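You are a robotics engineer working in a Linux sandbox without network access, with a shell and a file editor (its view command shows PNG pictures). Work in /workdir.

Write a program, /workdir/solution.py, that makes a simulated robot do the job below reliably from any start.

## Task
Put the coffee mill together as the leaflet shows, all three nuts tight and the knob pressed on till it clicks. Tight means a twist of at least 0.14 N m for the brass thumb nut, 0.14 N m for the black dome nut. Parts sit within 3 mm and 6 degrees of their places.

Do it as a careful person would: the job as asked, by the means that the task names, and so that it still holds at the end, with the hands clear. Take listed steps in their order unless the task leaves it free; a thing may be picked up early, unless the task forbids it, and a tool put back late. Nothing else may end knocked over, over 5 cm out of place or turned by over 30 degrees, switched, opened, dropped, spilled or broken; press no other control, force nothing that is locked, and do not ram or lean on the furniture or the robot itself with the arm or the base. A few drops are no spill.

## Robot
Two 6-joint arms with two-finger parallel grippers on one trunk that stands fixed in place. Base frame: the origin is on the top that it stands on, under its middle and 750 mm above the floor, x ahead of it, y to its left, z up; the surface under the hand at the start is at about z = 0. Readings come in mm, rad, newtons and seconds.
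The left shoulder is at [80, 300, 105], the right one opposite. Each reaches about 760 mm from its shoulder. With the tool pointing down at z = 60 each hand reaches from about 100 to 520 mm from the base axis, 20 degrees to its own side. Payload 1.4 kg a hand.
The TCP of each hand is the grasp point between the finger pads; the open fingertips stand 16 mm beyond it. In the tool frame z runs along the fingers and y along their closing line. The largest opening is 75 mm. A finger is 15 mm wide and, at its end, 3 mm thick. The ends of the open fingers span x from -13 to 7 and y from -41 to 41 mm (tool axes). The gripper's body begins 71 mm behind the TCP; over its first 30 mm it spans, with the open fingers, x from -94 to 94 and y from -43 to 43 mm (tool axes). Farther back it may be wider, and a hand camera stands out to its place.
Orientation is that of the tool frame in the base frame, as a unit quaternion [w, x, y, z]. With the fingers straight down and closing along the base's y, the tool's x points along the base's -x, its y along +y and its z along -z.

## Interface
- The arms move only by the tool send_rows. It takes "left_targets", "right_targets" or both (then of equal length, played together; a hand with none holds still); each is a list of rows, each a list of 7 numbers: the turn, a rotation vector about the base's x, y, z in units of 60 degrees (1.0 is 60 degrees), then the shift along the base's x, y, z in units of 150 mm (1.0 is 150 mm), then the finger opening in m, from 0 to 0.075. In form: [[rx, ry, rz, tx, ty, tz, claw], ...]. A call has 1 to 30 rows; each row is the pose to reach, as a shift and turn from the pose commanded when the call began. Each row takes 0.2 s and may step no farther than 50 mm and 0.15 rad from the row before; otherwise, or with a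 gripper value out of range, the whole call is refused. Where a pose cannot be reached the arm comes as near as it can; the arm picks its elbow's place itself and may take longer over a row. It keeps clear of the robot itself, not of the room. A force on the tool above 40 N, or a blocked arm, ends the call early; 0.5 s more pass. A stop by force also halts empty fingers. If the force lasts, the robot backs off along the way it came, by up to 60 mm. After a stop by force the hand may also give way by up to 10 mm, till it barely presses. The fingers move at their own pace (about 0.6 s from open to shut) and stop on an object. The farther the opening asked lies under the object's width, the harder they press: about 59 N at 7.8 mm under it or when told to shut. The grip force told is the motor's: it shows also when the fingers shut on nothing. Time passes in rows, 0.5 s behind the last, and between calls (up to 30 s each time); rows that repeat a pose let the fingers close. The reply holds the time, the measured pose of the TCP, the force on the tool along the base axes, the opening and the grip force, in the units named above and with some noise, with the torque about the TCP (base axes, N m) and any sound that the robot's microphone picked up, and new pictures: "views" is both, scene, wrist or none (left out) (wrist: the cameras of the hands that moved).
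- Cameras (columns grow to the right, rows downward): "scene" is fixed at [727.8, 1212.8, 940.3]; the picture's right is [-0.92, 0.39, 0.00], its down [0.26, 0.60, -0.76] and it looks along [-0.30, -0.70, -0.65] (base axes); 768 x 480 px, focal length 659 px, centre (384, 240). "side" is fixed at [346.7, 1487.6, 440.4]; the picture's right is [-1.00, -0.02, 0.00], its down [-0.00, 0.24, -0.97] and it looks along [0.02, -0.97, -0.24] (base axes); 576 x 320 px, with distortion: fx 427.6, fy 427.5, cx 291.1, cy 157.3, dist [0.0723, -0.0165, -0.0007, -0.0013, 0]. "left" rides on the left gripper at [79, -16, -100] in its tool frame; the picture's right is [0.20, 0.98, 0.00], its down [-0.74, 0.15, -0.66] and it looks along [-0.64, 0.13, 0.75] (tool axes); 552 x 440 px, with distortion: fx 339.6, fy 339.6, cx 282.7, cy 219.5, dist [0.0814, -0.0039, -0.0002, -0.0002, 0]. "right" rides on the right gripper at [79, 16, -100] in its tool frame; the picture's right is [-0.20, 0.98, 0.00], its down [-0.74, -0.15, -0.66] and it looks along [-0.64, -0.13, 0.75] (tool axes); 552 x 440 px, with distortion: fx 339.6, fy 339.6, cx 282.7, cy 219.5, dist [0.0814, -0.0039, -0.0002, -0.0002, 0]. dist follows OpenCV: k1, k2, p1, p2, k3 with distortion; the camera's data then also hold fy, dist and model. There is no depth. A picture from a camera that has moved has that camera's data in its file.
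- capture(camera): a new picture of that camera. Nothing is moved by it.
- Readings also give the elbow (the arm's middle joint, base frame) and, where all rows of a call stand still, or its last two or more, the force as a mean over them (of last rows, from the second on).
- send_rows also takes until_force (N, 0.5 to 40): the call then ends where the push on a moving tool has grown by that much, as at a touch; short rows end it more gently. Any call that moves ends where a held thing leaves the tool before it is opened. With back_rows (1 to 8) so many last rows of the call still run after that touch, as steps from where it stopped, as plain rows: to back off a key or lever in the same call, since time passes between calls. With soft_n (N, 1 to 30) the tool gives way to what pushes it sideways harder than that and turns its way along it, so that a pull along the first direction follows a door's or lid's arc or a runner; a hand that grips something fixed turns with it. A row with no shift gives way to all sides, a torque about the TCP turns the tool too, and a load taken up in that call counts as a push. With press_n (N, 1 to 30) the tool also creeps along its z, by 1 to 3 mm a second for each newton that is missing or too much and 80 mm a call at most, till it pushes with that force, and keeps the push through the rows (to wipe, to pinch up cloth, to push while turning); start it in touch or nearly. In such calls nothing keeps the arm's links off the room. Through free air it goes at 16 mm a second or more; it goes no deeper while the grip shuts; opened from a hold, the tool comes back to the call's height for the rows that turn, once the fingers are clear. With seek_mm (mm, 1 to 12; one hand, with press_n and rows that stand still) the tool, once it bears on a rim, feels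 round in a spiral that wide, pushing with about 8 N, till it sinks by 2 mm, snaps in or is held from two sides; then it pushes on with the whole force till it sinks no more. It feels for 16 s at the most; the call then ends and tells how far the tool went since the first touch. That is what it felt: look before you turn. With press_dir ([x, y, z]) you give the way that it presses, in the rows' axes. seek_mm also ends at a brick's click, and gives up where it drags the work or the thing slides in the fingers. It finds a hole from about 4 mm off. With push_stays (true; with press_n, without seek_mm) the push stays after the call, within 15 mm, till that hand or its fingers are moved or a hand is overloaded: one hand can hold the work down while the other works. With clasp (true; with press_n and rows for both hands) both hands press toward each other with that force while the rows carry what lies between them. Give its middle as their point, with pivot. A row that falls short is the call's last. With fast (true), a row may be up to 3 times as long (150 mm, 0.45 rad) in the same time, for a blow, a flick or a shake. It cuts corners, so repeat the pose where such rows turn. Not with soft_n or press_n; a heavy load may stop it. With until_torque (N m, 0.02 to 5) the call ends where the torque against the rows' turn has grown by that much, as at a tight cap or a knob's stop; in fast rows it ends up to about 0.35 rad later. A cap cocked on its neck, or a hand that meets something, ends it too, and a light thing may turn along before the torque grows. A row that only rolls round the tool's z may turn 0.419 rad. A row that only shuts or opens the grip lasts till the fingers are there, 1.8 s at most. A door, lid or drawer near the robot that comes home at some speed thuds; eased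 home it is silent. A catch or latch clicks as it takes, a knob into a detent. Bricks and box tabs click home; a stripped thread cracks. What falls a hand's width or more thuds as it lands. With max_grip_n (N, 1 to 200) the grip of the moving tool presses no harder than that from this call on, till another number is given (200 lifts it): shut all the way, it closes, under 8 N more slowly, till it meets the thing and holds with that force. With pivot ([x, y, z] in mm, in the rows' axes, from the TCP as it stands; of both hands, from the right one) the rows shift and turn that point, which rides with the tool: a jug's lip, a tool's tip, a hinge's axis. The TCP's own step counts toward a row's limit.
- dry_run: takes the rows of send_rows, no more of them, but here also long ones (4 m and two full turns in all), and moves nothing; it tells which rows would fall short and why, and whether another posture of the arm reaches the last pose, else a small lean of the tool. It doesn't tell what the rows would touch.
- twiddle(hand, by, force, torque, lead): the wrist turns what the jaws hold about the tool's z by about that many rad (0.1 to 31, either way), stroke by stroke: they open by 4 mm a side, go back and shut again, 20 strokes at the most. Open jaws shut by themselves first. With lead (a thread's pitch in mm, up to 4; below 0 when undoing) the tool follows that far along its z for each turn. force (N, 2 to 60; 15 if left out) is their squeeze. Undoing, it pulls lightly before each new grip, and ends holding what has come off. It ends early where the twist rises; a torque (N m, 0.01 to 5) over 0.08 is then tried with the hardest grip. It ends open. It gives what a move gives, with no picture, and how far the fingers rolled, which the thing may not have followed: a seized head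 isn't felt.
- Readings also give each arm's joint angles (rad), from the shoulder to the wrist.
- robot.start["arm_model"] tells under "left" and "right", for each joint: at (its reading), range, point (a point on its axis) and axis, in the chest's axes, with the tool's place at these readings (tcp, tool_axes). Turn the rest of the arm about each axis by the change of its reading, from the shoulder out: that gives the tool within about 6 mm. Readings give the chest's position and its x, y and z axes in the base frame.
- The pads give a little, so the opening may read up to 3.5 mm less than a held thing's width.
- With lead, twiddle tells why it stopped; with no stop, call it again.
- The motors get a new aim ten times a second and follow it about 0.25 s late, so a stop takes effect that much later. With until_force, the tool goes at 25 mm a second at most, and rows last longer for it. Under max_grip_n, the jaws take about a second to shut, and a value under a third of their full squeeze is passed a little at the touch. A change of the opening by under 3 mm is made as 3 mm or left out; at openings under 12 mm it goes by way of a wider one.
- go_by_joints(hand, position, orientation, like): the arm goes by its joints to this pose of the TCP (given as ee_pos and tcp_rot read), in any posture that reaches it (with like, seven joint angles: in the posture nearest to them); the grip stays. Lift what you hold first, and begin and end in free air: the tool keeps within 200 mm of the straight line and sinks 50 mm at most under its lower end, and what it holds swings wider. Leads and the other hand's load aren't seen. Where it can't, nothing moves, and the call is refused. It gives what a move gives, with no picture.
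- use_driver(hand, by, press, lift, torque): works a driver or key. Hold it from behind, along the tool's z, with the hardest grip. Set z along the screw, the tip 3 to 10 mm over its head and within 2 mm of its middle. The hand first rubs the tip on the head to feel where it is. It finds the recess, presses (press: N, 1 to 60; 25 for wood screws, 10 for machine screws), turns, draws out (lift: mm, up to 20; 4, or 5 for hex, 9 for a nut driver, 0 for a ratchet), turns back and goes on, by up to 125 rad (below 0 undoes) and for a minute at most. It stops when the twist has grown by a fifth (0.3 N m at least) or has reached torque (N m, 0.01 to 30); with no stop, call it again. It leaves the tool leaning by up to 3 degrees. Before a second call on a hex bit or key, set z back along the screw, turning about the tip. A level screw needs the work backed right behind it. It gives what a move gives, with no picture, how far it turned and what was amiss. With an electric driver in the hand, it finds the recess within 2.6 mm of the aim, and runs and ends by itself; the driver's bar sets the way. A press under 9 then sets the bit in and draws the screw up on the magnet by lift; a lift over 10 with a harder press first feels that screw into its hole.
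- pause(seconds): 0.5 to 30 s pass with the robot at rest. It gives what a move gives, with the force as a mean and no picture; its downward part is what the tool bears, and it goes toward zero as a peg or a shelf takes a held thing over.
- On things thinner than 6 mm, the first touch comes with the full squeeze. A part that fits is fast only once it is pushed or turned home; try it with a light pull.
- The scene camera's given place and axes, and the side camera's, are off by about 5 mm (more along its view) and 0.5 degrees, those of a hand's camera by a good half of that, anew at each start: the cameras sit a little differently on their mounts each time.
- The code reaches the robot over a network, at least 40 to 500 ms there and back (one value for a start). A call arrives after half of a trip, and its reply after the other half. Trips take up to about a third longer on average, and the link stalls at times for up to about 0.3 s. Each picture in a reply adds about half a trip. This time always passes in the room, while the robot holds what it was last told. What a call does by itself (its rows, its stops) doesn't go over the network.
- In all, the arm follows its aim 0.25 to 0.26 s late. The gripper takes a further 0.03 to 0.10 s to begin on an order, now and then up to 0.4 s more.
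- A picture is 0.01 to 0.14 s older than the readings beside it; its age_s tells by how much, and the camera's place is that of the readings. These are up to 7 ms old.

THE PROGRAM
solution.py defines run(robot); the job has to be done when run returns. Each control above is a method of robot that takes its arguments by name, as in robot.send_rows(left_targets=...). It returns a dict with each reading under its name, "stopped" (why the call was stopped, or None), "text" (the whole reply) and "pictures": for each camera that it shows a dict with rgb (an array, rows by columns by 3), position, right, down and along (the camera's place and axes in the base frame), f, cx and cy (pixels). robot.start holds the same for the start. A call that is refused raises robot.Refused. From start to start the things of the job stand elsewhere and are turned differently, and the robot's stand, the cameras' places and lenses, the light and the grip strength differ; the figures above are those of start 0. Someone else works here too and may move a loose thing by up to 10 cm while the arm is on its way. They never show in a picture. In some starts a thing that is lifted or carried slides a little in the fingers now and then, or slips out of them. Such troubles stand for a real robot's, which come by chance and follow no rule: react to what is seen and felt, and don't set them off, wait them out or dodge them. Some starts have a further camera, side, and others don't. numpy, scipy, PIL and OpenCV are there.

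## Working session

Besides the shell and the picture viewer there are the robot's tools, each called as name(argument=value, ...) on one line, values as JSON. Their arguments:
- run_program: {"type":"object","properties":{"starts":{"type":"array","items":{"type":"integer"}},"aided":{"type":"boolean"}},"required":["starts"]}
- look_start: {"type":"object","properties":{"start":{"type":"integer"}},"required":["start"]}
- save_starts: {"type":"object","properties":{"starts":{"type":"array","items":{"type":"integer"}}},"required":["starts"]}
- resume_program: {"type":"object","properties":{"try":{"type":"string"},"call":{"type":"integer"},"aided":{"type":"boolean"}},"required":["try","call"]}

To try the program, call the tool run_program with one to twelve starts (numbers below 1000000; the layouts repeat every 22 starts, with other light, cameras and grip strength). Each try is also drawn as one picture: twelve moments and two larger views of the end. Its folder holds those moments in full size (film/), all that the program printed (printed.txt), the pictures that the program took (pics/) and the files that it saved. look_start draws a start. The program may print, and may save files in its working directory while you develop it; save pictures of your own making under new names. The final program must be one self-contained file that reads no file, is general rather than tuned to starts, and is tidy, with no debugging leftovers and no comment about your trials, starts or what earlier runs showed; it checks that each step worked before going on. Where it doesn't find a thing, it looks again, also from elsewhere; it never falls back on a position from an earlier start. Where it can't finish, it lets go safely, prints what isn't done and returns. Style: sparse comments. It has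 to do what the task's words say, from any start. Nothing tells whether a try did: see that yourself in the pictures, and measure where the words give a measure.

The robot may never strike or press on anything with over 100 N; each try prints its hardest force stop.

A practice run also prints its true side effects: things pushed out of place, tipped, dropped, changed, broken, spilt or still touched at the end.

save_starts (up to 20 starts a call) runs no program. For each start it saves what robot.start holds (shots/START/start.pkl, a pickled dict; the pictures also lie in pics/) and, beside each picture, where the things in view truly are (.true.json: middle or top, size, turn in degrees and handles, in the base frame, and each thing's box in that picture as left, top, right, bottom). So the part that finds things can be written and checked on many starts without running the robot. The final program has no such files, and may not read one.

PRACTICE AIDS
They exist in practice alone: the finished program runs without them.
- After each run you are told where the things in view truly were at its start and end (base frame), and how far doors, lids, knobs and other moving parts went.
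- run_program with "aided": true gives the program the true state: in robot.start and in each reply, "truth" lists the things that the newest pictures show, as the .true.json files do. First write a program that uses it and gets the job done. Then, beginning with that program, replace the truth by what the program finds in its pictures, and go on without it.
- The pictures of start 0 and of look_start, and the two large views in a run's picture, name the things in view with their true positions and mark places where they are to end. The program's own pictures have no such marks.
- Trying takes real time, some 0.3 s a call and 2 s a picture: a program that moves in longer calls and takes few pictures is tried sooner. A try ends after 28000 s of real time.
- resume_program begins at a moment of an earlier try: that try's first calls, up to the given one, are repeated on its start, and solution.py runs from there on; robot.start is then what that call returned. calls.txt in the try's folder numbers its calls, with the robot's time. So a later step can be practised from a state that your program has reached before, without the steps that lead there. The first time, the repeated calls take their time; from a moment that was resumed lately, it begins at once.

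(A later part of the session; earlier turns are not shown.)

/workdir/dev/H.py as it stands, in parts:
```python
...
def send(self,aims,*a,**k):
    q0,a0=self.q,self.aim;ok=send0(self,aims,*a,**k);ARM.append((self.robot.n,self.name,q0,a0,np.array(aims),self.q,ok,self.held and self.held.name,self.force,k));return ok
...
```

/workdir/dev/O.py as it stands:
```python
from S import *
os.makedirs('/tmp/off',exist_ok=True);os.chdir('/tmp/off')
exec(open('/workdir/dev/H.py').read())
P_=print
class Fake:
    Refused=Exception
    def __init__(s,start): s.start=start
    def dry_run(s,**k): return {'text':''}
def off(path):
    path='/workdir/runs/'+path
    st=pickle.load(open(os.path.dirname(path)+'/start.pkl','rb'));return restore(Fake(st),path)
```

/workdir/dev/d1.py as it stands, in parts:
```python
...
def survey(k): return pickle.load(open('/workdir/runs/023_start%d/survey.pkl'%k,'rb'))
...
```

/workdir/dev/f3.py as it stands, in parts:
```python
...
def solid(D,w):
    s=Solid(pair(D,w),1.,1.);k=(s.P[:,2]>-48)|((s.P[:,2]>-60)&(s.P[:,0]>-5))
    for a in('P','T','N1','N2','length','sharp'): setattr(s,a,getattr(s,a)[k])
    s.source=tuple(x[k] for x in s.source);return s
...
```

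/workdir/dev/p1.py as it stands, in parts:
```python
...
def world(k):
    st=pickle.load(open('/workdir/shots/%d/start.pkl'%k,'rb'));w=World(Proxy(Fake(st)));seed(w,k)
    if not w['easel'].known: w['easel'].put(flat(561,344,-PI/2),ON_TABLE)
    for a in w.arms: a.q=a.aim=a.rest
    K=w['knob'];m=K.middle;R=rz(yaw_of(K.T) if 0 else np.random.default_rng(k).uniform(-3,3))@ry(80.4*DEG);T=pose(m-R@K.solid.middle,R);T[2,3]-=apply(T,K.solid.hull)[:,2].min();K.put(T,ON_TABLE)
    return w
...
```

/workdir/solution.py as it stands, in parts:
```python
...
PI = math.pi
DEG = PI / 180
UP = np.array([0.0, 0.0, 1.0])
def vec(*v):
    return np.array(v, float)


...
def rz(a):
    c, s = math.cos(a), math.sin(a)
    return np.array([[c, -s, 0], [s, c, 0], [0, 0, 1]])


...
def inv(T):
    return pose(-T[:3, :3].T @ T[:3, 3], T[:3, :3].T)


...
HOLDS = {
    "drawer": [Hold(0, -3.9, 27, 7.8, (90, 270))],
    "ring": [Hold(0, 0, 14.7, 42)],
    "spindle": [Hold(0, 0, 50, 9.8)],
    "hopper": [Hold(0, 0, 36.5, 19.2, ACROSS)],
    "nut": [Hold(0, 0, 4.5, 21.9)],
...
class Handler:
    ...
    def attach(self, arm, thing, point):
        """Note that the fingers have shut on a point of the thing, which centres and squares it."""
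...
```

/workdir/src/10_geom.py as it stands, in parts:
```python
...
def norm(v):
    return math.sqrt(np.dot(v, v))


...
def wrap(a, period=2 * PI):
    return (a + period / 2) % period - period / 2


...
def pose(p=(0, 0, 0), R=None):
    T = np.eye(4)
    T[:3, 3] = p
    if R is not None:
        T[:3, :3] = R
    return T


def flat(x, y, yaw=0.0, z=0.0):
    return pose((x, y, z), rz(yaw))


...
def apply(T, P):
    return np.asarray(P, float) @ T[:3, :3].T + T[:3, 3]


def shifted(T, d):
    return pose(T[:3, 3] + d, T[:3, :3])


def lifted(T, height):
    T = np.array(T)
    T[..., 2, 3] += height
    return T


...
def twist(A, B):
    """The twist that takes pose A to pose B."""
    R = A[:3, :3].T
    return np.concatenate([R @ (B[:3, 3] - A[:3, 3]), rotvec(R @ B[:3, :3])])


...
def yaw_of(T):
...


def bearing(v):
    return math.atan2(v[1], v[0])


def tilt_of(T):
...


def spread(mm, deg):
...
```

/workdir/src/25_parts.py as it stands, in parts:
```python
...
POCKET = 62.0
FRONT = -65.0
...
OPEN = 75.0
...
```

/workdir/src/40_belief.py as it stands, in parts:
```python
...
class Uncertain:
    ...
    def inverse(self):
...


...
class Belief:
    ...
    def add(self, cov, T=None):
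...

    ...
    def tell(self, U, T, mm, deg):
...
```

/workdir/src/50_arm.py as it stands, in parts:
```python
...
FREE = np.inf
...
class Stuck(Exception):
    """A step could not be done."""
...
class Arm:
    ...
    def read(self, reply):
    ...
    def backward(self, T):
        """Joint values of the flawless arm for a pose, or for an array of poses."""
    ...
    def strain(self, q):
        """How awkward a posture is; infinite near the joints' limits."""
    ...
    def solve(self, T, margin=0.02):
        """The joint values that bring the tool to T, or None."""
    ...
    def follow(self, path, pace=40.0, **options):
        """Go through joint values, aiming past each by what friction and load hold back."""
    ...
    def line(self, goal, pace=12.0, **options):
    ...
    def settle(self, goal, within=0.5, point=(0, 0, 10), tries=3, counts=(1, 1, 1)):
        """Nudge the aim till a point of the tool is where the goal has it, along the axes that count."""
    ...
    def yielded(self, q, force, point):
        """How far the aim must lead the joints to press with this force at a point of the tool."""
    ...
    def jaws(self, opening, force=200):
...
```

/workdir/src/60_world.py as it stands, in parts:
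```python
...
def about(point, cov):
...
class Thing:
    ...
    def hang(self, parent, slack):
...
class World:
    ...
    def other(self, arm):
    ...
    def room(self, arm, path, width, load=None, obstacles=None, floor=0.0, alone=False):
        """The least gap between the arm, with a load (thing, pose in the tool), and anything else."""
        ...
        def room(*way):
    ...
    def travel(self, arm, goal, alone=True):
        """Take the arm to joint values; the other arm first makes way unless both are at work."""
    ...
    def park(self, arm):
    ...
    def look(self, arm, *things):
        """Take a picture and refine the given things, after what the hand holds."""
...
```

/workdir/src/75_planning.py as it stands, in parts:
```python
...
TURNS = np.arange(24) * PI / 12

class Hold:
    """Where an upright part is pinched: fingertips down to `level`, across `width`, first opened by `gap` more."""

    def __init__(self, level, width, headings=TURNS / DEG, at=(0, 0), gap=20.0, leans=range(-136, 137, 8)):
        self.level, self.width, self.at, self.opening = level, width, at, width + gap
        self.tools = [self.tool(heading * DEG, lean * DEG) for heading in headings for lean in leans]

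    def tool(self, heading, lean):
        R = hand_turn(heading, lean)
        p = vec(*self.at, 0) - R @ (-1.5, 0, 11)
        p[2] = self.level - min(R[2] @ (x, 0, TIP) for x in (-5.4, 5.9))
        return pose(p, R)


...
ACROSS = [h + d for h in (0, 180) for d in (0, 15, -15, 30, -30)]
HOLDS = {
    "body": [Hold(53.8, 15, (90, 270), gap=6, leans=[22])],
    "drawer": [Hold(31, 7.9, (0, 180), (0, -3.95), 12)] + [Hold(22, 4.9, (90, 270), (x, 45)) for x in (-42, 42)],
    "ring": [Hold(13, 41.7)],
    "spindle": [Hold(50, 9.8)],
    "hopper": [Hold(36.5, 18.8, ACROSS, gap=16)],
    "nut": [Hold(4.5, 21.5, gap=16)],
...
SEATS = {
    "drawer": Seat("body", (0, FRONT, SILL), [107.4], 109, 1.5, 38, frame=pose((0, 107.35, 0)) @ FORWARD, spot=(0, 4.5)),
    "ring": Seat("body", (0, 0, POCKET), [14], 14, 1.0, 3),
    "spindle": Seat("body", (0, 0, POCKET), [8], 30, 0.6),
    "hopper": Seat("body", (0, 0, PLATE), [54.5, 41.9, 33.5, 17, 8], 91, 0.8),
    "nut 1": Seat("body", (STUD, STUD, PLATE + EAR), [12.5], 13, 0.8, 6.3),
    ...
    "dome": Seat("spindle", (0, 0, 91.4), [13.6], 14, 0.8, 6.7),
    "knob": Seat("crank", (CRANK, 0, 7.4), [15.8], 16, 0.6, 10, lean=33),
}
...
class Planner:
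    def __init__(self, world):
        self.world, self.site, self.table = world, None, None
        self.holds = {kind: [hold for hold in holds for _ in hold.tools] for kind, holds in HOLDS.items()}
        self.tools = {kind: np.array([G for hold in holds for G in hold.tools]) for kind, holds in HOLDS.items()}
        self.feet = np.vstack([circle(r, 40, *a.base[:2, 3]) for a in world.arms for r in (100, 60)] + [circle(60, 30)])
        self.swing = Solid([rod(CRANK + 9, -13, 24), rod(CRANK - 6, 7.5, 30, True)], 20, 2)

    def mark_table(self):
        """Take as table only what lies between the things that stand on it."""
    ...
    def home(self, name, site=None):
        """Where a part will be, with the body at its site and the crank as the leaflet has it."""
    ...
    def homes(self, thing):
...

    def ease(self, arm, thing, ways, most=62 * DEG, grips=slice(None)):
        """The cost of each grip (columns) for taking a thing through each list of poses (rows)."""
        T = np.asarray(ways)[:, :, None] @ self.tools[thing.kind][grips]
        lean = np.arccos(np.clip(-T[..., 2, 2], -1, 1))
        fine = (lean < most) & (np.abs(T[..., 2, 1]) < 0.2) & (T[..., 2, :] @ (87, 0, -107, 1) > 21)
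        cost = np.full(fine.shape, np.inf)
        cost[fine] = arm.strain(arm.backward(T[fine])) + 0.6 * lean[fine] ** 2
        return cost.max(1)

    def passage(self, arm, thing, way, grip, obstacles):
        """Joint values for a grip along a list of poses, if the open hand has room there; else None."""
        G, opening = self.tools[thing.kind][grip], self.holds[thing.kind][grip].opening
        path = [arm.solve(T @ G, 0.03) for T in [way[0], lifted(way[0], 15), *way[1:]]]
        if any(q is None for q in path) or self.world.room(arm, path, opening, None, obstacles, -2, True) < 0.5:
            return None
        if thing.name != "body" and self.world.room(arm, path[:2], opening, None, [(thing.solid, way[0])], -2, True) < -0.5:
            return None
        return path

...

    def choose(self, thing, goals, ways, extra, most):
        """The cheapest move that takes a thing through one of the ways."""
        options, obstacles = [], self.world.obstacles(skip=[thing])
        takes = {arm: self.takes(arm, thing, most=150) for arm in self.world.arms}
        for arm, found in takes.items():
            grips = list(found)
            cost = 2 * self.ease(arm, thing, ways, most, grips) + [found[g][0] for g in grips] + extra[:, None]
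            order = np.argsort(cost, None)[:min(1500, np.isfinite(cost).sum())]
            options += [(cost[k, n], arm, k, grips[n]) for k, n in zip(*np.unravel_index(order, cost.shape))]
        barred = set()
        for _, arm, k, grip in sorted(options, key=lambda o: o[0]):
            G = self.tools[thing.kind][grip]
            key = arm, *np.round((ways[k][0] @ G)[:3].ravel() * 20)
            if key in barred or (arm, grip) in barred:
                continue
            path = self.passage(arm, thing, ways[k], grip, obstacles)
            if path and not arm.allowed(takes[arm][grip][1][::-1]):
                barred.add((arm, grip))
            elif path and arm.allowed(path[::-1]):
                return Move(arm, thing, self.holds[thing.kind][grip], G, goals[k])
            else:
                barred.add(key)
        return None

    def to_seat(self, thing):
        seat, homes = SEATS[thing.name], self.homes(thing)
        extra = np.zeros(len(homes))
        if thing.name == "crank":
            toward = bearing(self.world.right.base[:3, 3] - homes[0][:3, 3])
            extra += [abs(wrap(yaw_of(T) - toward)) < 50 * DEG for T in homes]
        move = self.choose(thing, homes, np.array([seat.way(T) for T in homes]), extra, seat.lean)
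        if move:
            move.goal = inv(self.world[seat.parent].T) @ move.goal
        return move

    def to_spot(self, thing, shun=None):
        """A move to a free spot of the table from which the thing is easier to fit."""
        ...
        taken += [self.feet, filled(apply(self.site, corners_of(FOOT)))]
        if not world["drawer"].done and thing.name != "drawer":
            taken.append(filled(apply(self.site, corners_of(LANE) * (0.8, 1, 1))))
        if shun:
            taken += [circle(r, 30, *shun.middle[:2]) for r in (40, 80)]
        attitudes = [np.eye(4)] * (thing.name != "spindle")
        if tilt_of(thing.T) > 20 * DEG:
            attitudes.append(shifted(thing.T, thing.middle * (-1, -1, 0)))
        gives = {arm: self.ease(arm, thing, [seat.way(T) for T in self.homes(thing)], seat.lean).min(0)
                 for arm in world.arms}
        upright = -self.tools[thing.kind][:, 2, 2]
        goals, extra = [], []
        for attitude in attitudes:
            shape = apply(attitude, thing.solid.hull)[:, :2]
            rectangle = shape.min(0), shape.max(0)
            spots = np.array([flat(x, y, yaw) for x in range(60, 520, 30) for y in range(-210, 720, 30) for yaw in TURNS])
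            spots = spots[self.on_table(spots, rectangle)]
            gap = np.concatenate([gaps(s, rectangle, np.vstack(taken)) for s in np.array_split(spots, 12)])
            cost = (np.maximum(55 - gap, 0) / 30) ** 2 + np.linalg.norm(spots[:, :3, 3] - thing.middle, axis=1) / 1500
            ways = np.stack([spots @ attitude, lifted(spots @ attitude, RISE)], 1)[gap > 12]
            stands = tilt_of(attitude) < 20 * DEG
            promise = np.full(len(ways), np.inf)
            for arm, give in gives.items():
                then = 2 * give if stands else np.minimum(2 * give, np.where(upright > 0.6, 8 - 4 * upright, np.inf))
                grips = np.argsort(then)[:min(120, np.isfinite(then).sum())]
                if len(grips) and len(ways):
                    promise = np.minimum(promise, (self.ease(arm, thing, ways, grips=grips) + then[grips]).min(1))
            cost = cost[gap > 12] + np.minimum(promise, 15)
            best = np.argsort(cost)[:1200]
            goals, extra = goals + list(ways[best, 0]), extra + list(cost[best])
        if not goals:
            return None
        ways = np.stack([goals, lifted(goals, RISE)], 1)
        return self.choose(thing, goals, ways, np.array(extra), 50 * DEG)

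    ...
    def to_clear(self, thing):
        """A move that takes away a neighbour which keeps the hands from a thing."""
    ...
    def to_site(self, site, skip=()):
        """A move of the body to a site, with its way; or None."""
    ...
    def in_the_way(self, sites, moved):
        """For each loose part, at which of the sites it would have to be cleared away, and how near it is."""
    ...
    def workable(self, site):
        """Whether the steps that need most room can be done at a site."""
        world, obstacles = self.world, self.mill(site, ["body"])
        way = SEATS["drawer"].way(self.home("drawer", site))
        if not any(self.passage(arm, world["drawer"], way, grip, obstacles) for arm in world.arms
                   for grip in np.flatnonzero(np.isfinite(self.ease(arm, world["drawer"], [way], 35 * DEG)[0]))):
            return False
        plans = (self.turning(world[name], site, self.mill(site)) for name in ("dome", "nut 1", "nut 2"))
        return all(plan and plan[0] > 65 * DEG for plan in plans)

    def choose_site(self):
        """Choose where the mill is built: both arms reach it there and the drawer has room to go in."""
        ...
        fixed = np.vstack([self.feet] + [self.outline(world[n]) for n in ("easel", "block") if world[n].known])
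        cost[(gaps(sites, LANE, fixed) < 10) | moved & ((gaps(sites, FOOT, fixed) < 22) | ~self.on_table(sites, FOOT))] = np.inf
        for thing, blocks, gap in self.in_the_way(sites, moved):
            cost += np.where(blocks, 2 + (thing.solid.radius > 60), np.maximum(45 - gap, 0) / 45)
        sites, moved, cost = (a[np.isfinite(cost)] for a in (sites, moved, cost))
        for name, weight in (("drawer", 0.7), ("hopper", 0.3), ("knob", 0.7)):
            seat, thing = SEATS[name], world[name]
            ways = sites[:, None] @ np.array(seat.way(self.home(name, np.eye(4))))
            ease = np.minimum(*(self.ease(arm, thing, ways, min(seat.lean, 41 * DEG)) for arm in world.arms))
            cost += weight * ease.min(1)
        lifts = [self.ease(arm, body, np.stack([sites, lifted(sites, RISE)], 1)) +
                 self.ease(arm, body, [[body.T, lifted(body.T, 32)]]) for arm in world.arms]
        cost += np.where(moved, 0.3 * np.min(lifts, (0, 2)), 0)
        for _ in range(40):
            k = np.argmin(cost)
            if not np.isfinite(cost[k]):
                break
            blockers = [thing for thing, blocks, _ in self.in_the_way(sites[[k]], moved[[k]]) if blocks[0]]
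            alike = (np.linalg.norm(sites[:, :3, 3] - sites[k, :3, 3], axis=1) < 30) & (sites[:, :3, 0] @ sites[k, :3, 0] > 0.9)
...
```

```bash
cd /workdir && cat > dev/ed.py <<'E'
def sub(f,a,b):
    f='/workdir/'+f;s=open(f).read(); assert s.count(a)==1,(f,a,s.count(a)); open(f,'w').write(s.replace(a,b))
def between(f,a,b,new):
    f='/workdir/'+f;s=open(f).read(); i=s.index(a); j=s.index(b,i) if b else len(s); open(f,'w').write(s[:i]+new+s[j:])
E
cd dev && python - <<'E'
from ed import *
f='src/75_planning.py'
between(f,"class Hold:","    def tool(self, heading",'''class Hold:
    """Where an upright part is pinched: fingertips down to `level`, across `width`, first opened by `gap` more.
    With a gap below zero the fingers go into a hollow and spread. A `spare` hold is for carrying only."""

    def __init__(self, level, width, headings=TURNS / DEG, at=(0, 0), gap=20, leans=range(-132, 133, 6), spare=False):
        self.level, self.width, self.at, self.spare = level, width, at, spare
        self.opening, self.shut = width + gap, 0.0 if gap > 0 else OPEN
        self.tools = [self.tool(heading * DEG, lean * DEG) for heading in headings for lean in leans]

''')
sub(f,'''[Hold(53.8, 15, (90, 270), gap=6, leans=[22])],''','''[Hold(64, 28, gap=-16, leans=(16, 22, 28))],''')
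sub(f,'''[Hold(31, 7.9, (0, 180), (0, -3.95), 12)] + [Hold(22, 4.9, (90, 270), (x, 45)) for x in (-42, 42)],''','''[Hold(31, 7.9, (0, 180), (0, -3.95), 12)] + [
        Hold(22, 4.9, (90, 270), (x, 45), spare=True) for x in (-42, 42)],''')
sub(f,'''[Hold(36.5, 18.8, ACROSS, gap=16)],''','''[Hold(36.5, 18.8, ACROSS, gap=16)] + [
        Hold(36.5, 3.1, (a - 90, a + 90), 38.5 * rz(a * DEG)[:2, 0], 16, range(30, 61, 6), True)
        for a in (25, 40, 55, 125, 140, 155, 205, 220, 235, 305, 320, 335)],''')
sub(f,'''        self.feet =''','''        self.spare = {kind: np.array([hold.spare for hold in holds]) for kind, holds in self.holds.items()}
        self.feet =''')
between(f,"    def ease(self","    def passage(",'''    def ease(self, arm, thing, ways, seat=None, grips=slice(None)):
        """The cost of each grip (columns) for taking a thing through each list of poses (rows)."""
        T = np.asarray(ways)[:, :, None] @ self.tools[thing.kind][grips]
        lean, spare = np.arccos(np.clip(-T[..., 2, 2], -1, 1)), self.spare[thing.kind][grips]
        camera = T[..., :3, :] @ (87, 0, -107, 1) - arm.base[:3, 3] * (1, 1, 0)
        fine = (lean < seat.lean) & ~spare if seat else lean < 62 * DEG
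        fine &= (np.abs(T[..., 2, 1]) < 0.2) & (T[..., 2, :] @ (-94, 0, -62, 1) > 2) & (camera[..., 2] > 21)
        fine &= np.hypot(camera[..., 0], camera[..., 1]) > 85
        cost = np.full(fine.shape, np.inf)
        cost[fine] = arm.strain(arm.backward(T[fine])) + 0.6 * lean[fine] ** 2
        return cost.max(1) + 0.5 * spare

''')
sub(f,"def choose(self, thing, goals, ways, extra, most):","def choose(self, thing, goals, ways, extra, seat=None):")
sub(f,"self.ease(arm, thing, ways, most, grips)","self.ease(arm, thing, ways, seat, grips)")
sub(f,"extra, seat.lean)","extra, seat)")
sub(f,"self.homes(thing)], seat.lean).min(0)","self.homes(thing)], seat).min(0)")
sub(f,"np.array(extra), 50 * DEG)","np.array(extra))")
sub(f,"np.where(upright > 0.6, 8 - 4 * upright, np.inf))","np.where(upright > 0.66, 5, np.inf))")
sub(f,"grips = np.argsort(then)[:min(120, np.isfinite(then).sum())]","grips = np.argsort(then)[:min(150 if stands else 400, np.isfinite(then).sum())]")
sub(f,"            cost = cost[gap > 12] + np.minimum(promise, 15)\n","            cost = cost[gap > 12] + np.minimum(promise, 15) + 0.3 * world.rng.random(len(ways))\n            cost[np.abs(ways[:, 0] - thing.T)[:, :3].reshape(-1, 12) @ np.tile((20, 20, 20, 1), 3) < 60] += 15\n")
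sub(f,'''        way = SEATS["drawer"].way(self.home("drawer", site))
        if not any(self.passage(arm, world["drawer"], way, grip, obstacles) for arm in world.arms
                   for grip in np.flatnonzero(np.isfinite(self.ease(arm, world["drawer"], [way], 35 * DEG)[0]))):
''','''        drawer, seat = world["drawer"], SEATS["drawer"]
        way = seat.way(self.home("drawer", site))
        if not any(self.passage(arm, drawer, way, grip, obstacles) for arm in world.arms
                   for grip in np.flatnonzero(np.isfinite(self.ease(arm, drawer, [way], seat)[0]))):
''')
sub(f,'''            ease = np.minimum(*(self.ease(arm, thing, ways, min(seat.lean, 41 * DEG)) for arm in world.arms))
            cost += weight * ease.min(1)
''','''            relays = [1.5 * np.isinf(self.ease(arm, thing, [[thing.T]])) * (name == "drawer") for arm in world.arms]
            cost += np.min([weight * self.ease(arm, thing, ways, seat) + relay + (arm is not left)
                            for arm, relay in zip(world.arms, relays)], (0, 2))
''')
sub(f,'1.5, 38, frame','1.5, 38, 31, frame')
sub(f,'10, lean=33)','10, 31)')
E
export OMP_NUM_THREADS=1 OPENBLAS_NUM_THREADS=1 && (timeout 570 python p1.py 0 1 2 3 4 5 6 7 8 9 10 > /tmp/a.txt 2>&1 & timeout 570 python p1.py 11 12 13 14 15 16 17 18 19 20 21 > /tmp/b.txt 2>&1; wait; cat /tmp/a.txt /tmp/b.txt)
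```

```text
0 site 405/-14/-42> t9 [l crank>284/-71/135] dr:l6 ri:l24 sp:l18 ho:l29 [l nut 1>474/18/-59] nu:l24 (l97) nu:l24 (l180) li:l24 wh:l24 cr:l24 do:l24 (l127) [l knob>164/-77/-102L] [l knob>192/-82/-72L] [r knob>424/-81/165] kn:l29 t29
1 site 225/35/-3>280/1/180 t6 dr:l6 ri:l6 sp:l11 ho:l24 nu:l11 (l142) nu:l11 (l187) li:l18 wh:l18 cr:l18 do:l24 (l142) [l knob>164/-78/-100L] [l knob>199/-72/-85L] [r knob>420/-90/-165] kn:l29 t25
2 site 334/-12/-42>360/-14/-135 t7 dr:l11 ri:l11 sp:l18 [l hopper>324/33/90] ho:l29 nu:l11 (l150) [l nut 2>436/15/-165] nu:l11 (l127) li:l24 wh:l18 cr:l18 do:l42 (l127) [l knob>390/14/-156L] kn:l29 t22
3 site 230/15/-11>280/6/14 t8 dr:l6 ri:l6 sp:l18 ho:l24 nu:l11 (l172) nu:l6 (l135) li:l18 wh:l18 cr:l18 do:l24 (l142) kn:l29 t20
4 site 170/16/-79>360/-70/59 t10 dr:l18 ri:l29 sp:r24 ho:l24 nu:l11 (l150) nu:l18 (l202) li:r18 wh:l24 cr:l18 do:l24 (l104) kn:l29 t19
5 site 363/-23/-143> t7 [l hopper>551/-67/119] dr:l0 ri:l18 sp:l18 ho:l29 nu:l18 (l157) nu:l29 (l127) li:l24 wh:l24 cr:l18 do:r42 (l135) FAIL knob t23
6 site 178/66/163>359/-46/-45 t5 dr:l11 ri:l11 sp:l18 ho:l24 nu:l18 (l180) nu:l29 (l142) li:l24 wh:r24 cr:r42 do:l24 (l142) [l knob>323/-73/-91L] kn:r29 t18
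7 site 239/10/75>260/-6/165 t6 dr:l6 ri:l6 sp:l11 ho:l24 nu:l11 (l150) nu:l11 (l187) li:l18 wh:l18 cr:l18 do:l18 (l142) [l knob>266/-70/-91L] [r knob>465/-75/-45] kn:l29 t23
8 site 173/25/149>300/-45/135 t8 dr:l11 ri:l6 sp:r24 [l hopper>524/30/45] ho:l24 nu:l42 (l142) nu:l18 (l180) li:r24 wh:l36 cr:l18 do:l18 (l150) [l knob>254/10/-119L] [l knob>371/14/14] kn:l24 t25
9 site 360/-50/57>360/-50/119 t9 dr:l18 ri:l11 sp:l18 ho:l29 FAIL nut 1 (l157) nu:l24 (l187) li:l24 wh:l24 cr:l18 do:l36 (l142) kn:l29 t21
10 site 376/-30/-130> t9 [l crank>469/-63/135] dr:l6 ri:l11 sp:l18 ho:l36 nu:l18 (l172) [l nut 2>436/15/90] nu:l11 (l135) li:l24 wh:r36 cr:l24 do:r36 (l135) kn:l29 t22
11 site 196/32/158>380/-42/-45 t41 [r ring>421/-85/90] dr:l11 ri:r18 sp:l18 ho:l29 nu:l18 (l165) nu:l11 (l150) li:l24 wh:l18 cr:l24 do:l36 (l142) kn:l29 t52
12 site 231/37/-119>340/-74/75 t60 [r wheel>512/-69/29] dr:l18 ri:l6 sp:l11 ho:l24 nu:l11 (l127) nu:l29 (l210) li:l24 wh:r18 cr:r18 do:l18 (r112) kn:l29 t73
13 site 328/-24/138>340/-29/135 t8 dr:l11 ri:l6 sp:l18 [l hopper>445/19/90] ho:l24 nu:l18 (l165) nu:l18 (l195) li:l24 wh:l18 cr:l18 do:l18 (l127) kn:l29 t18
14 site 285/34/84>340/-38/-45 t6 [r lid>512/-69/119] dr:l11 ri:l6 sp:l18 ho:l24 nu:l18 (l187) nu:l11 (l157) li:l24 wh:l18 cr:l24 do:l18 (l150) [l knob>338/41/-141L] kn:l29 t22
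15 site 307/-67/-41>320/-66/165 t8 dr:l0 ri:r11 sp:l18 ho:l24 nu:l11 (r97) nu:l11 (l135) li:r18 wh:r18 cr:l18 do:r18 (l119) kn:l29 t18
16 site 353/-24/3>340/-22/-15 t7 dr:l11 ri:l11 sp:l18 ho:l24 nu:l11 (l172) nu:l36 (l135) li:l24 wh:l18 cr:l18 do:l18 (l142) [l knob>341/13/-96L] [l knob>355/10/-171L] kn:l29 t22
17 site 172/16/90>280/1/180 t35 [l ring>416/-59/-59] dr:l6 ri:l11 sp:l18 ho:l29 nu:l11 (l142) nu:l11 (l187) li:l18 wh:l18 cr:l18 do:l18 (l142) [l knob>164/-77/-106L] [l knob>202/-71/-106L] [r knob>421/-85/180] kn:l29 t58
18 site 234/72/-161>380/-66/165 t49 dr:l6 ri:l11 sp:l18 ho:l42 nu:l11 (l135) nu:l18 (l135) li:l24 wh:r18 cr:l18 do:l24 (l142) FAIL knob t66
19 site 303/-9/-149> t6 dr:l0 ri:l11 sp:l18 [l hopper>417/21/45] ho:l24 nu:l24 (l135) nu:l18 (l150) li:l18 wh:l18 cr:l11 do:l18 (l127) FAIL knob t20
20 site 270/20/-85>380/-34/-59 t8 dr:l11 ri:l11 sp:l18 ho:l29 nu:l42 (l135) nu:l11 (l180) li:l24 wh:l24 cr:l18 kn:l29 t15
21 site 346/-14/124> t7 [l nut 1>271/6/-150] dr:l24 ri:l6 sp:l18 [l hopper>457/31/45] ho:l24 nu:l11 (l195) nu:l36 (l210) li:l24 wh:l18 cr:l18 do:l18 (l127) FAIL knob t24
```

```bash
cd /workdir && cat > src/80_handling.py <<'E'
# ---------------------------------------------------------------- fitting a held part

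SPOTS = np.array([(x, y) for x in np.arange(-4, 4.1, 0.25) for y in np.arange(-4, 4.1, 0.25)])


class Fitting:
    """A held part on its way to its seat. Heights and offsets count from the seat, in its frame."""

    def __init__(self, world, move):
        self.world, self.arm, self.thing, self.goal = world, move.arm, move.thing, move.goal
        self.seat = SEATS[self.thing.name]
        self.parent, self.depth = world[self.seat.parent], 9.0 if self.seat.level else 4.5
        self.spot, self.turn, self.doubt, self.drift = vec(*self.seat.spot), 0.0, 1.0, np.zeros(2)

    def offset(self):
        return twist(self.parent.T @ self.goal @ self.seat.frame, self.thing.T @ self.seat.frame)

    def tool_at(self, height, spot=None):
        place = flat(*(self.spot if spot is None else spot), self.turn, height)
        return self.parent.T @ self.goal @ self.seat.frame @ place @ inv(self.thing.node.T @ self.seat.frame)

    def joints(self, height, spot=None, rise=0.0):
        q = self.arm.solve(lifted(self.tool_at(height, spot), rise), 0.005)
        if q is None:
            raise Stuck(f"the {self.thing.name} cannot be brought to its place")
        return q

    def touched(self, height):
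        U = (self.parent.tool() @ (self.goal @ self.seat.frame)).inverse() @ self.thing.tool() @ self.seat.frame
        self.world.belief.tell(U, pose(U.T[:3, 3] * (1, 1, 0) + height * UP, U.T[:3, :3]), (FREE, FREE, 0.5), FREE)

    def sink(self, height):
        """Aim the part at a height. Gives the height that it comes to."""
        now = self.offset()[2]
        self.arm.follow([self.joints(h) for h in np.linspace(now, height, 2 + int(abs(now - height) / 5))[1:]], 6)
        return self.offset()[2]

    def peck(self, gate):
        """Try the likeliest spots on a rim in turn till the part sinks."""
        centre, play = vec(*self.seat.spot), self.seat.play
        spots = SPOTS * (1, 0.3 if self.seat.level else 1) + centre
        chance = np.exp(-0.5 * np.sum(SPOTS ** 2, 1) / self.doubt ** 2)
        near = cdist(spots, spots) < play + 0.3
        for _ in range(7):
            chance *= 1 - 0.85 * np.exp(-(np.linalg.norm(spots - self.offset()[:2], axis=1) / play) ** 4)
            spot = spots[np.argmax(near @ chance)]
            path = [self.joints(gate + h * self.depth, spot - self.drift) for h in (0.55, 0.55, -0.2, -1)]
            self.arm.follow([self.joints(gate + 0.55 * self.depth, self.offset()[:2])] + path)
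            offset = self.offset()
            self.drift += 0.4 * (offset[:2] - spot)
            if offset[2] < gate - 0.4 * self.depth:
                self.spot = offset[:2]
                return True
        return False

    def pass_gate(self, gate):
        arm, above = self.arm, gate + 0.7 * self.depth
        if self.offset()[2] > above + 2:
            arm.line(self.tool_at(above), 10)
            self.world.watch(arm, self.parent)
        if self.offset()[2] > gate + 1:
            arm.settle(self.tool_at(min(above, self.offset()[2])), 0.6, (self.thing.node.T @ self.seat.frame)[:3, 3],
                       counts=(1, 1, 1 if self.seat.level else 0.2))
        square = self.thing.name == "crank" and gate == self.seat.gates[-1]
        for self.turn in np.array((0, 0, 25, -25, 45) if square else (0, 0, 1, -1, 0)) * DEG + self.turn:
            if self.sink(gate - self.depth) < gate - 0.45 * self.depth:
                return True
            self.world.watch(arm, self.parent)
            if self.offset()[2] < gate - 0.7 * self.depth:
                return True
            if abs(self.offset()[2] - gate) < 3:
                self.touched(gate)
            if self.peck(gate):
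                return True
            self.doubt *= 1.35
            arm.follow([self.joints(above, self.offset()[:2])])
            self.world.watch(arm, self.parent)
        return False

    def lower(self):
        """Bring the part in as far as it goes by itself."""
        seat, arm = self.seat, self.arm
        self.world.travel(arm, self.joints(seat.clear + 8, rise=RISE * seat.level))
        self.world.watch(arm, self.parent, True)
        if seat.level:
            arm.line(self.tool_at(seat.clear + 10))
            self.world.watch(arm, self.parent)
        for gate in seat.gates:
            if not self.pass_gate(gate):
                return False
        if seat.level:
            self.sink(seat.rest)
            arm.line(self.tool_at(seat.rest, (0, -1)), 6)
            return self.offset()[2] < seat.rest + 12
        return any(self.sink(seat.rest - k * self.depth) < seat.rest + 2 for k in (0.9, 2))

    def withdraw(self):
        self.sink(self.seat.clear + 8)

    def press(self):
        """Push straight down, harder step by step, till the part clicks home."""
        arm, point, trim = self.arm, self.thing.node.T[:3, 3], np.zeros(6)
        arm.heard, self.spot = "", self.offset()[:2]
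        for force in (4, 8, 12, 16, 20, 24, 28, 32, 36):
            q = self.joints(self.offset()[2])
            trim += 0.6 * (q - arm.q)
            arm.play([q + trim + arm.yielded(q, -force * UP, point)], 10)
            if "click" in arm.heard:
                break
        arm.play([arm.q], 12)
        return "click" in arm.heard


# ---------------------------------------------------------------- turning a nut

class Turning:
    """Strokes of a hand about a nut's axis. Turns count anticlockwise; a tightening stroke goes from hi to lo."""

    def __init__(self, world, thing, arm, G, stroke):
        self.world, self.thing, self.arm, self.G, (self.hi, self.lo) = world, thing, arm, G, stroke
        self.opening, self.at = HOLDS[thing.kind][0].width + 12, self.hi
        self.place = np.add(SEATS[thing.name].place, UP * POCKET * (thing.name == "dome"))

    def tool_at(self, turn, height=0.0):
        return self.world["body"].T @ pose(self.place + height * UP, rz(turn)) @ self.G

    def arc(self, start, end, height=0.0):
        turns = np.linspace(start, end, 1 + math.ceil(abs(end - start) / 0.25))[1:]
        path = [self.arm.solve(self.tool_at(turn, height), 0.005) for turn in turns]
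        if any(q is None for q in path):
            raise Stuck(f"the {self.thing.name} cannot be turned")
        return path

    def enter(self):
        arm, world = self.arm, self.world
        arm.jaws(self.opening)
        for height, self.at in itertools.product((34, 26, 20), np.linspace(self.hi, self.lo, 6)):
            q = arm.solve(self.tool_at(self.at, height), 0.02)
            if q is not None and world.room(arm, [q], self.opening) > 2:
                break
        world.travel(arm, q, False)
        world.watch(arm, self.thing, True)
        arm.line(self.tool_at(self.at))
        world.watch(arm, self.thing)

    def stroke(self, start, end, force, unwind=0.0):
        """Go to `start` with open fingers and turn to `end` with this grip. Gives the torque about the axis."""
        back = self.arc(self.at, start) or [self.arm.aim]
        turn = self.arc(start, end, -1.0)
        rows = [self.arm.aim] + back + back[-1:] * 2 + turn + turn[-1:]
        openings = [self.opening] * (len(back) + 2) + [0 if force else self.opening] * (len(turn) + 2)
        for k in range(0, len(rows), 30):
            if not self.arm.send(rows[k:k + 30], openings[k:k + 30], fast=True, max_grip_n=force or 30):
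                raise Stuck(f"the hand was stopped at the {self.thing.name}")
        self.at = end
        return self.arm.torque[2]

    def tighten(self):
        """Turn till the nut slips in a grip that is firm enough to leave it tight."""
        idle, tight = self.stroke(self.hi, self.lo, 0), 0
        self.world.watch(self.arm, self.thing)
        for n in range(math.ceil(11 * 2 * PI / (self.hi - self.lo))):
            late = n * (self.hi - self.lo) > 9 * 2 * PI
            tight += self.stroke(self.hi, self.lo, 40 if late else 27) - idle > 0.19
            if tight == 2:
                return True
        return False

    def turn_back(self, angle):
        self.arm.follow(self.arc(self.at, self.at + angle))
        self.at += angle

    def turn_by(self, angle):
        for part in np.diff(np.linspace(0, angle, 1 + math.ceil(abs(angle) / (self.hi - self.lo)))):
            start = min(max(self.at, self.lo - min(part, 0)), self.hi - max(part, 0))
            self.stroke(start, start + part, 27)
        self.arm.jaws(self.opening)

    def leave(self):
        self.arm.jaws(self.opening)
        self.world.rise(self.arm, 32)


E
cat > src/90_job.py <<'E'
# ---------------------------------------------------------------- the job

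WEIGHT = 13.0


class Job:
    def __init__(self, robot):
        self.world = World(robot)
        self.planner, self.finder = Planner(self.world), Finder(self.world)

    # ------------------------------------------------------------ taking and putting down

    def take(self, move):
        """Take a thing as planned. False if it isn't where it was thought to be, or didn't come along."""
        world, arm, thing, hold, G = self.world, move.arm, move.thing, move.hold, move.G
        was, rise = thing.T, self.planner.rise(thing)
        arm.jaws(hold.opening + 4 * (hold.shut == 0))
        world.travel(arm, arm.solve(lifted(was @ G, rise), 0))
        if not world.check(arm, thing) or norm(thing.middle - apply(was, thing.solid.middle)) > 15:
            return False
        path = [arm.solve(lifted(thing.T @ G, h), 0.005) for h in (15, 0)]
        if any(q is None for q in path) or world.room(arm, path, hold.opening, None, world.obstacles(skip=[thing]), -2) < -2:
            return False
        arm.opening = hold.opening
        arm.line(lifted(thing.T @ G, min(rise, 22)))
        world.look(arm, thing)
        arm.line(lifted(thing.T @ G, 1), 6)
        world.look(arm, thing)
        arm.settle(thing.T @ G, 0.8)
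        arm.jaws(hold.shut)
        if abs(arm.width + 1.5 * (1 if hold.shut == 0 else -1) - hold.width) > 4:
            arm.jaws(hold.opening)
            world.rise(arm, rise)
            return False
        world.attach(arm, thing, apply(G, (-1.5, 0, 11)) * (0, 0, 1) + (*hold.at, 0))
        start = arm.T
        if thing.name == "body":
            arm.load = WEIGHT
        if not arm.line(lifted(start, rise), 8):
            raise Stuck(f"the {thing.name} is held fast")
        world.watch(arm)
        return True

    def put(self, move):
        """Set the held thing down on the table at the move's goal."""
        world, arm, thing = self.world, move.arm, move.thing

        def tool(height):
            return lifted(move.goal @ inv(thing.node.T), height)

        if thing.name != "body":
            world.travel(arm, arm.solve(tool(RISE), 0))
        world.look(arm, *world.near(move.goal[:3, 3]))
        arm.line(tool(8), 10)
        for depth in (3, 8):
            arm.line(tool(-depth), 5)
            if thing.T[2, 3] - move.goal[2, 3] > 1.5 - depth:
                break
        self.let_go(arm, move.hold.opening, None)
        world.rise(arm, RISE)
        world.check(arm, thing)

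    def let_go(self, arm, opening, parent):
        thing, arm.held, arm.load = arm.held, None, 0.0
        arm.follow([arm.q], 8)
        if parent:
            thing.hang(parent, spread(1.0, 2.0))
        else:
            self.world.lay(thing)
        arm.jaws(opening)

    def shift(self, move):
        if self.take(move):
            self.put(move)

    def fetch(self, thing):
        """Get a part into a hand that can fit it; it may have to be brought nearer, turned or freed first."""
        for _ in range(10):
            self.finder.find_lost()
            move = self.planner.to_seat(thing)
            if move and self.take(move):
                return move
            if not move:
                self.rearrange(thing)
        raise Stuck(f"the {thing.name} could not be taken")

    def rearrange(self, thing):
        move = self.planner.to_spot(thing) or self.planner.to_clear(thing)
        if move:
            self.shift(move)
        else:
            self.drag(thing)

    def drag(self, thing):
        raise Stuck(f"the {thing.name} is out of reach")

    # ------------------------------------------------------------ the steps

    def place_body(self):
        planner, body = self.planner, self.world["body"]
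        moved = np.array([planner.choose_site()])
        for _ in range(10):
            self.finder.find_lost()
            blockers = [thing for thing, blocks, _ in planner.in_the_way(planner.site[None], moved) if blocks[0]]
            if blockers:
                self.rearrange(blockers[0])
                continue
            if moved[0]:
                move = planner.to_site(planner.site)
                if not move:
                    break
                if not self.take(move):
                    continue
                move.arm.follow(move.path, 16)
                self.put(move)
                if not body.known or norm(twist(planner.site, body.T) * (1, 1, 1, 150, 150, 150)) > 30:
                    break
            planner.site, body.done = body.T, True
            return
        raise Stuck("the body could not be set in a good place")

    def insert(self, thing):
        """Fetch a part and bring it into its seat; it is still held."""
        move = self.fetch(thing)
        fitting = Fitting(self.world, move)
        if not fitting.lower():
            fitting.withdraw()
            raise Stuck(f"the {thing.name} does not go in")
        return move, fitting

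    def release(self, move, fitting, height):
        """Let go of a part, which then comes to rest at this height in its seat."""
        thing, seat = move.thing, fitting.seat
        place = move.goal @ seat.frame @ flat(0, 0, fitting.turn, height) @ inv(seat.frame)
        self.let_go(move.arm, move.hold.opening, fitting.parent)
        thing.put(place, spread((0.6, 0.6, 0.4), (0.5, 0.5, 2)), fitting.parent, LOOSE.get(thing.name, spread(1.0, 2.0)))
        self.world.rise(move.arm, 28)
        self.world.watch(move.arm, fitting.parent)

    def seated(self, arm, thing, height=0.0, tilt=4 * DEG):
        """Whether the camera shows a part in its seat."""
        seat = SEATS[thing.name]
        for _ in range(2):
            if self.world.check(arm, thing):
                T = thing.node.T
                miss = seat.frame[:3, :3].T @ (T[:3, 3] - seat.place)
                return abs(miss[2] - height) < 2.4 and norm(miss[:2]) < 2.8 and tilt_of(T) < tilt
        return False

    def fit(self, thing):
        move, fitting = self.insert(thing)
        self.release(move, fitting, 0.0)
        thing.done = self.seated(move.arm, thing, *((2.0, 15 * DEG) if thing.name == "crank" else ()))

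    def fit_drawer(self, drawer):
        world, seat = self.world, SEATS["drawer"]
        if drawer.parent is None:
            move, fitting = self.insert(drawer)
            self.release(move, fitting, fitting.offset()[2])
        for beyond in (12, 30, 55):
            arm, poses = self.planner.pushing(drawer)
            arm.jaws(0)
            world.travel(arm, arm.solve(poses[0], 0))
            world.check(arm, drawer)
            arm, poses = self.planner.pushing(drawer, arm)
            arm.line(poses[1])
            arm.line(poses[2], 8)
            arm.play([arm.q + arm.yielded(arm.q, world["body"].T[:3, 1] * beyond / 3, (0, 0, 8))], 8)
            gap = -(inv(world["body"].T) @ drawer.T)[1, 3] + FRONT
            gap = (arm.T[:3, 3] - poses[2][:3, 3]) @ -world["body"].T[:3, 1]
            drawer.put(pose(np.add(seat.place, (0, -max(gap, 0), 0))), spread((1, 3, 0.3), 1), world["body"], spread(2, 2))
            arm.line(shifted(poses[2], world["body"].T[:3, 1] * -(max(gap, 0) + 10)), 10)
            world.rise(arm, RISE)
            world.watch(arm, world["body"])
            if self.seated(arm, drawer):
                drawer.done = True
                return

    def fit_nut(self, nut):
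        world, seat = self.world, SEATS[nut.name]
        if nut.parent is None:
            move, fitting = self.insert(nut)
            self.release(move, fitting, seat.rest)
        dome = nut.name == "dome"
        obstacles = world.obstacles(skip=[nut, world["crank"]] if dome else [nut])
        plan = self.planner.turning(nut, world["body"].T, obstacles, yaw_of(world["crank"].T) if dome else None)
        if not plan:
            raise Stuck(f"there is no room to turn the {nut.name}")
        _, arm, G, stroke, post = plan
        helper, turning = world.other(arm), Turning(world, nut, arm, G, stroke)
        world.park(helper)
        turning.enter()
        if dome:
            helper.jaws(0)
            world.travel(helper, helper.solve(post[0], 0), False)
            world.watch(helper, world["hopper"])
            helper.line(post[1])
        tight = turning.tighten()
        nut.put(pose(seat.place), spread((0.4, 0.4, 0.3), 0.5), nut.parent, spread((1, 1, 4), 2))
        if dome:
            turning.turn_back(30 * DEG)
            arm.jaws(turning.opening)
            world.spin(yaw_of(flat(0, 0, bearing(post[1][:3, 3] - nut.middle) + 25 * DEG)))
            helper.line(post[0])
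            world.check(helper, world["crank"])
            world.park(helper)
            for _ in range(3):
                turn = wrap(yaw_of(world["body"].T) - yaw_of(world["crank"].T))
                if not tight or abs(turn) < 4 * DEG:
                    break
                turning.turn_by(turn)
                world.spin(yaw_of(world["crank"].T) + turn)
                world.look(arm, world["crank"])
        turning.leave()
        nut.done = self.seated(arm, nut) and tight

    def fit_knob(self, knob):
        move, fitting = self.insert(knob)
        clicked = fitting.press()
        self.release(move, fitting, 0.0)
        knob.done = self.seated(move.arm, knob) and clicked

    def recover(self):
        raise

    def run(self):
        world = self.world
        steps = {"drawer": self.fit_drawer, "nut": self.fit_nut, "dome": self.fit_nut, "knob": self.fit_knob}
        self.finder.survey()
        self.planner.mark_table()
        self.place_body()
        for name in SEATS:
            thing = world[name]
            steps.get(thing.kind, self.fit)(thing)
            if not thing.done:
                raise Stuck(f"the {name} is not in its place")
        for arm in world.arms:
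            world.park(arm)


LOOSE = {"spindle": spread(0.6, (1, 1, 15)), "crank": about((19, 0, 0), spread(0.8, (2, 8, 5)))}


def run(robot):
    Job(robot).run()
E
```

```text
(no output)
```

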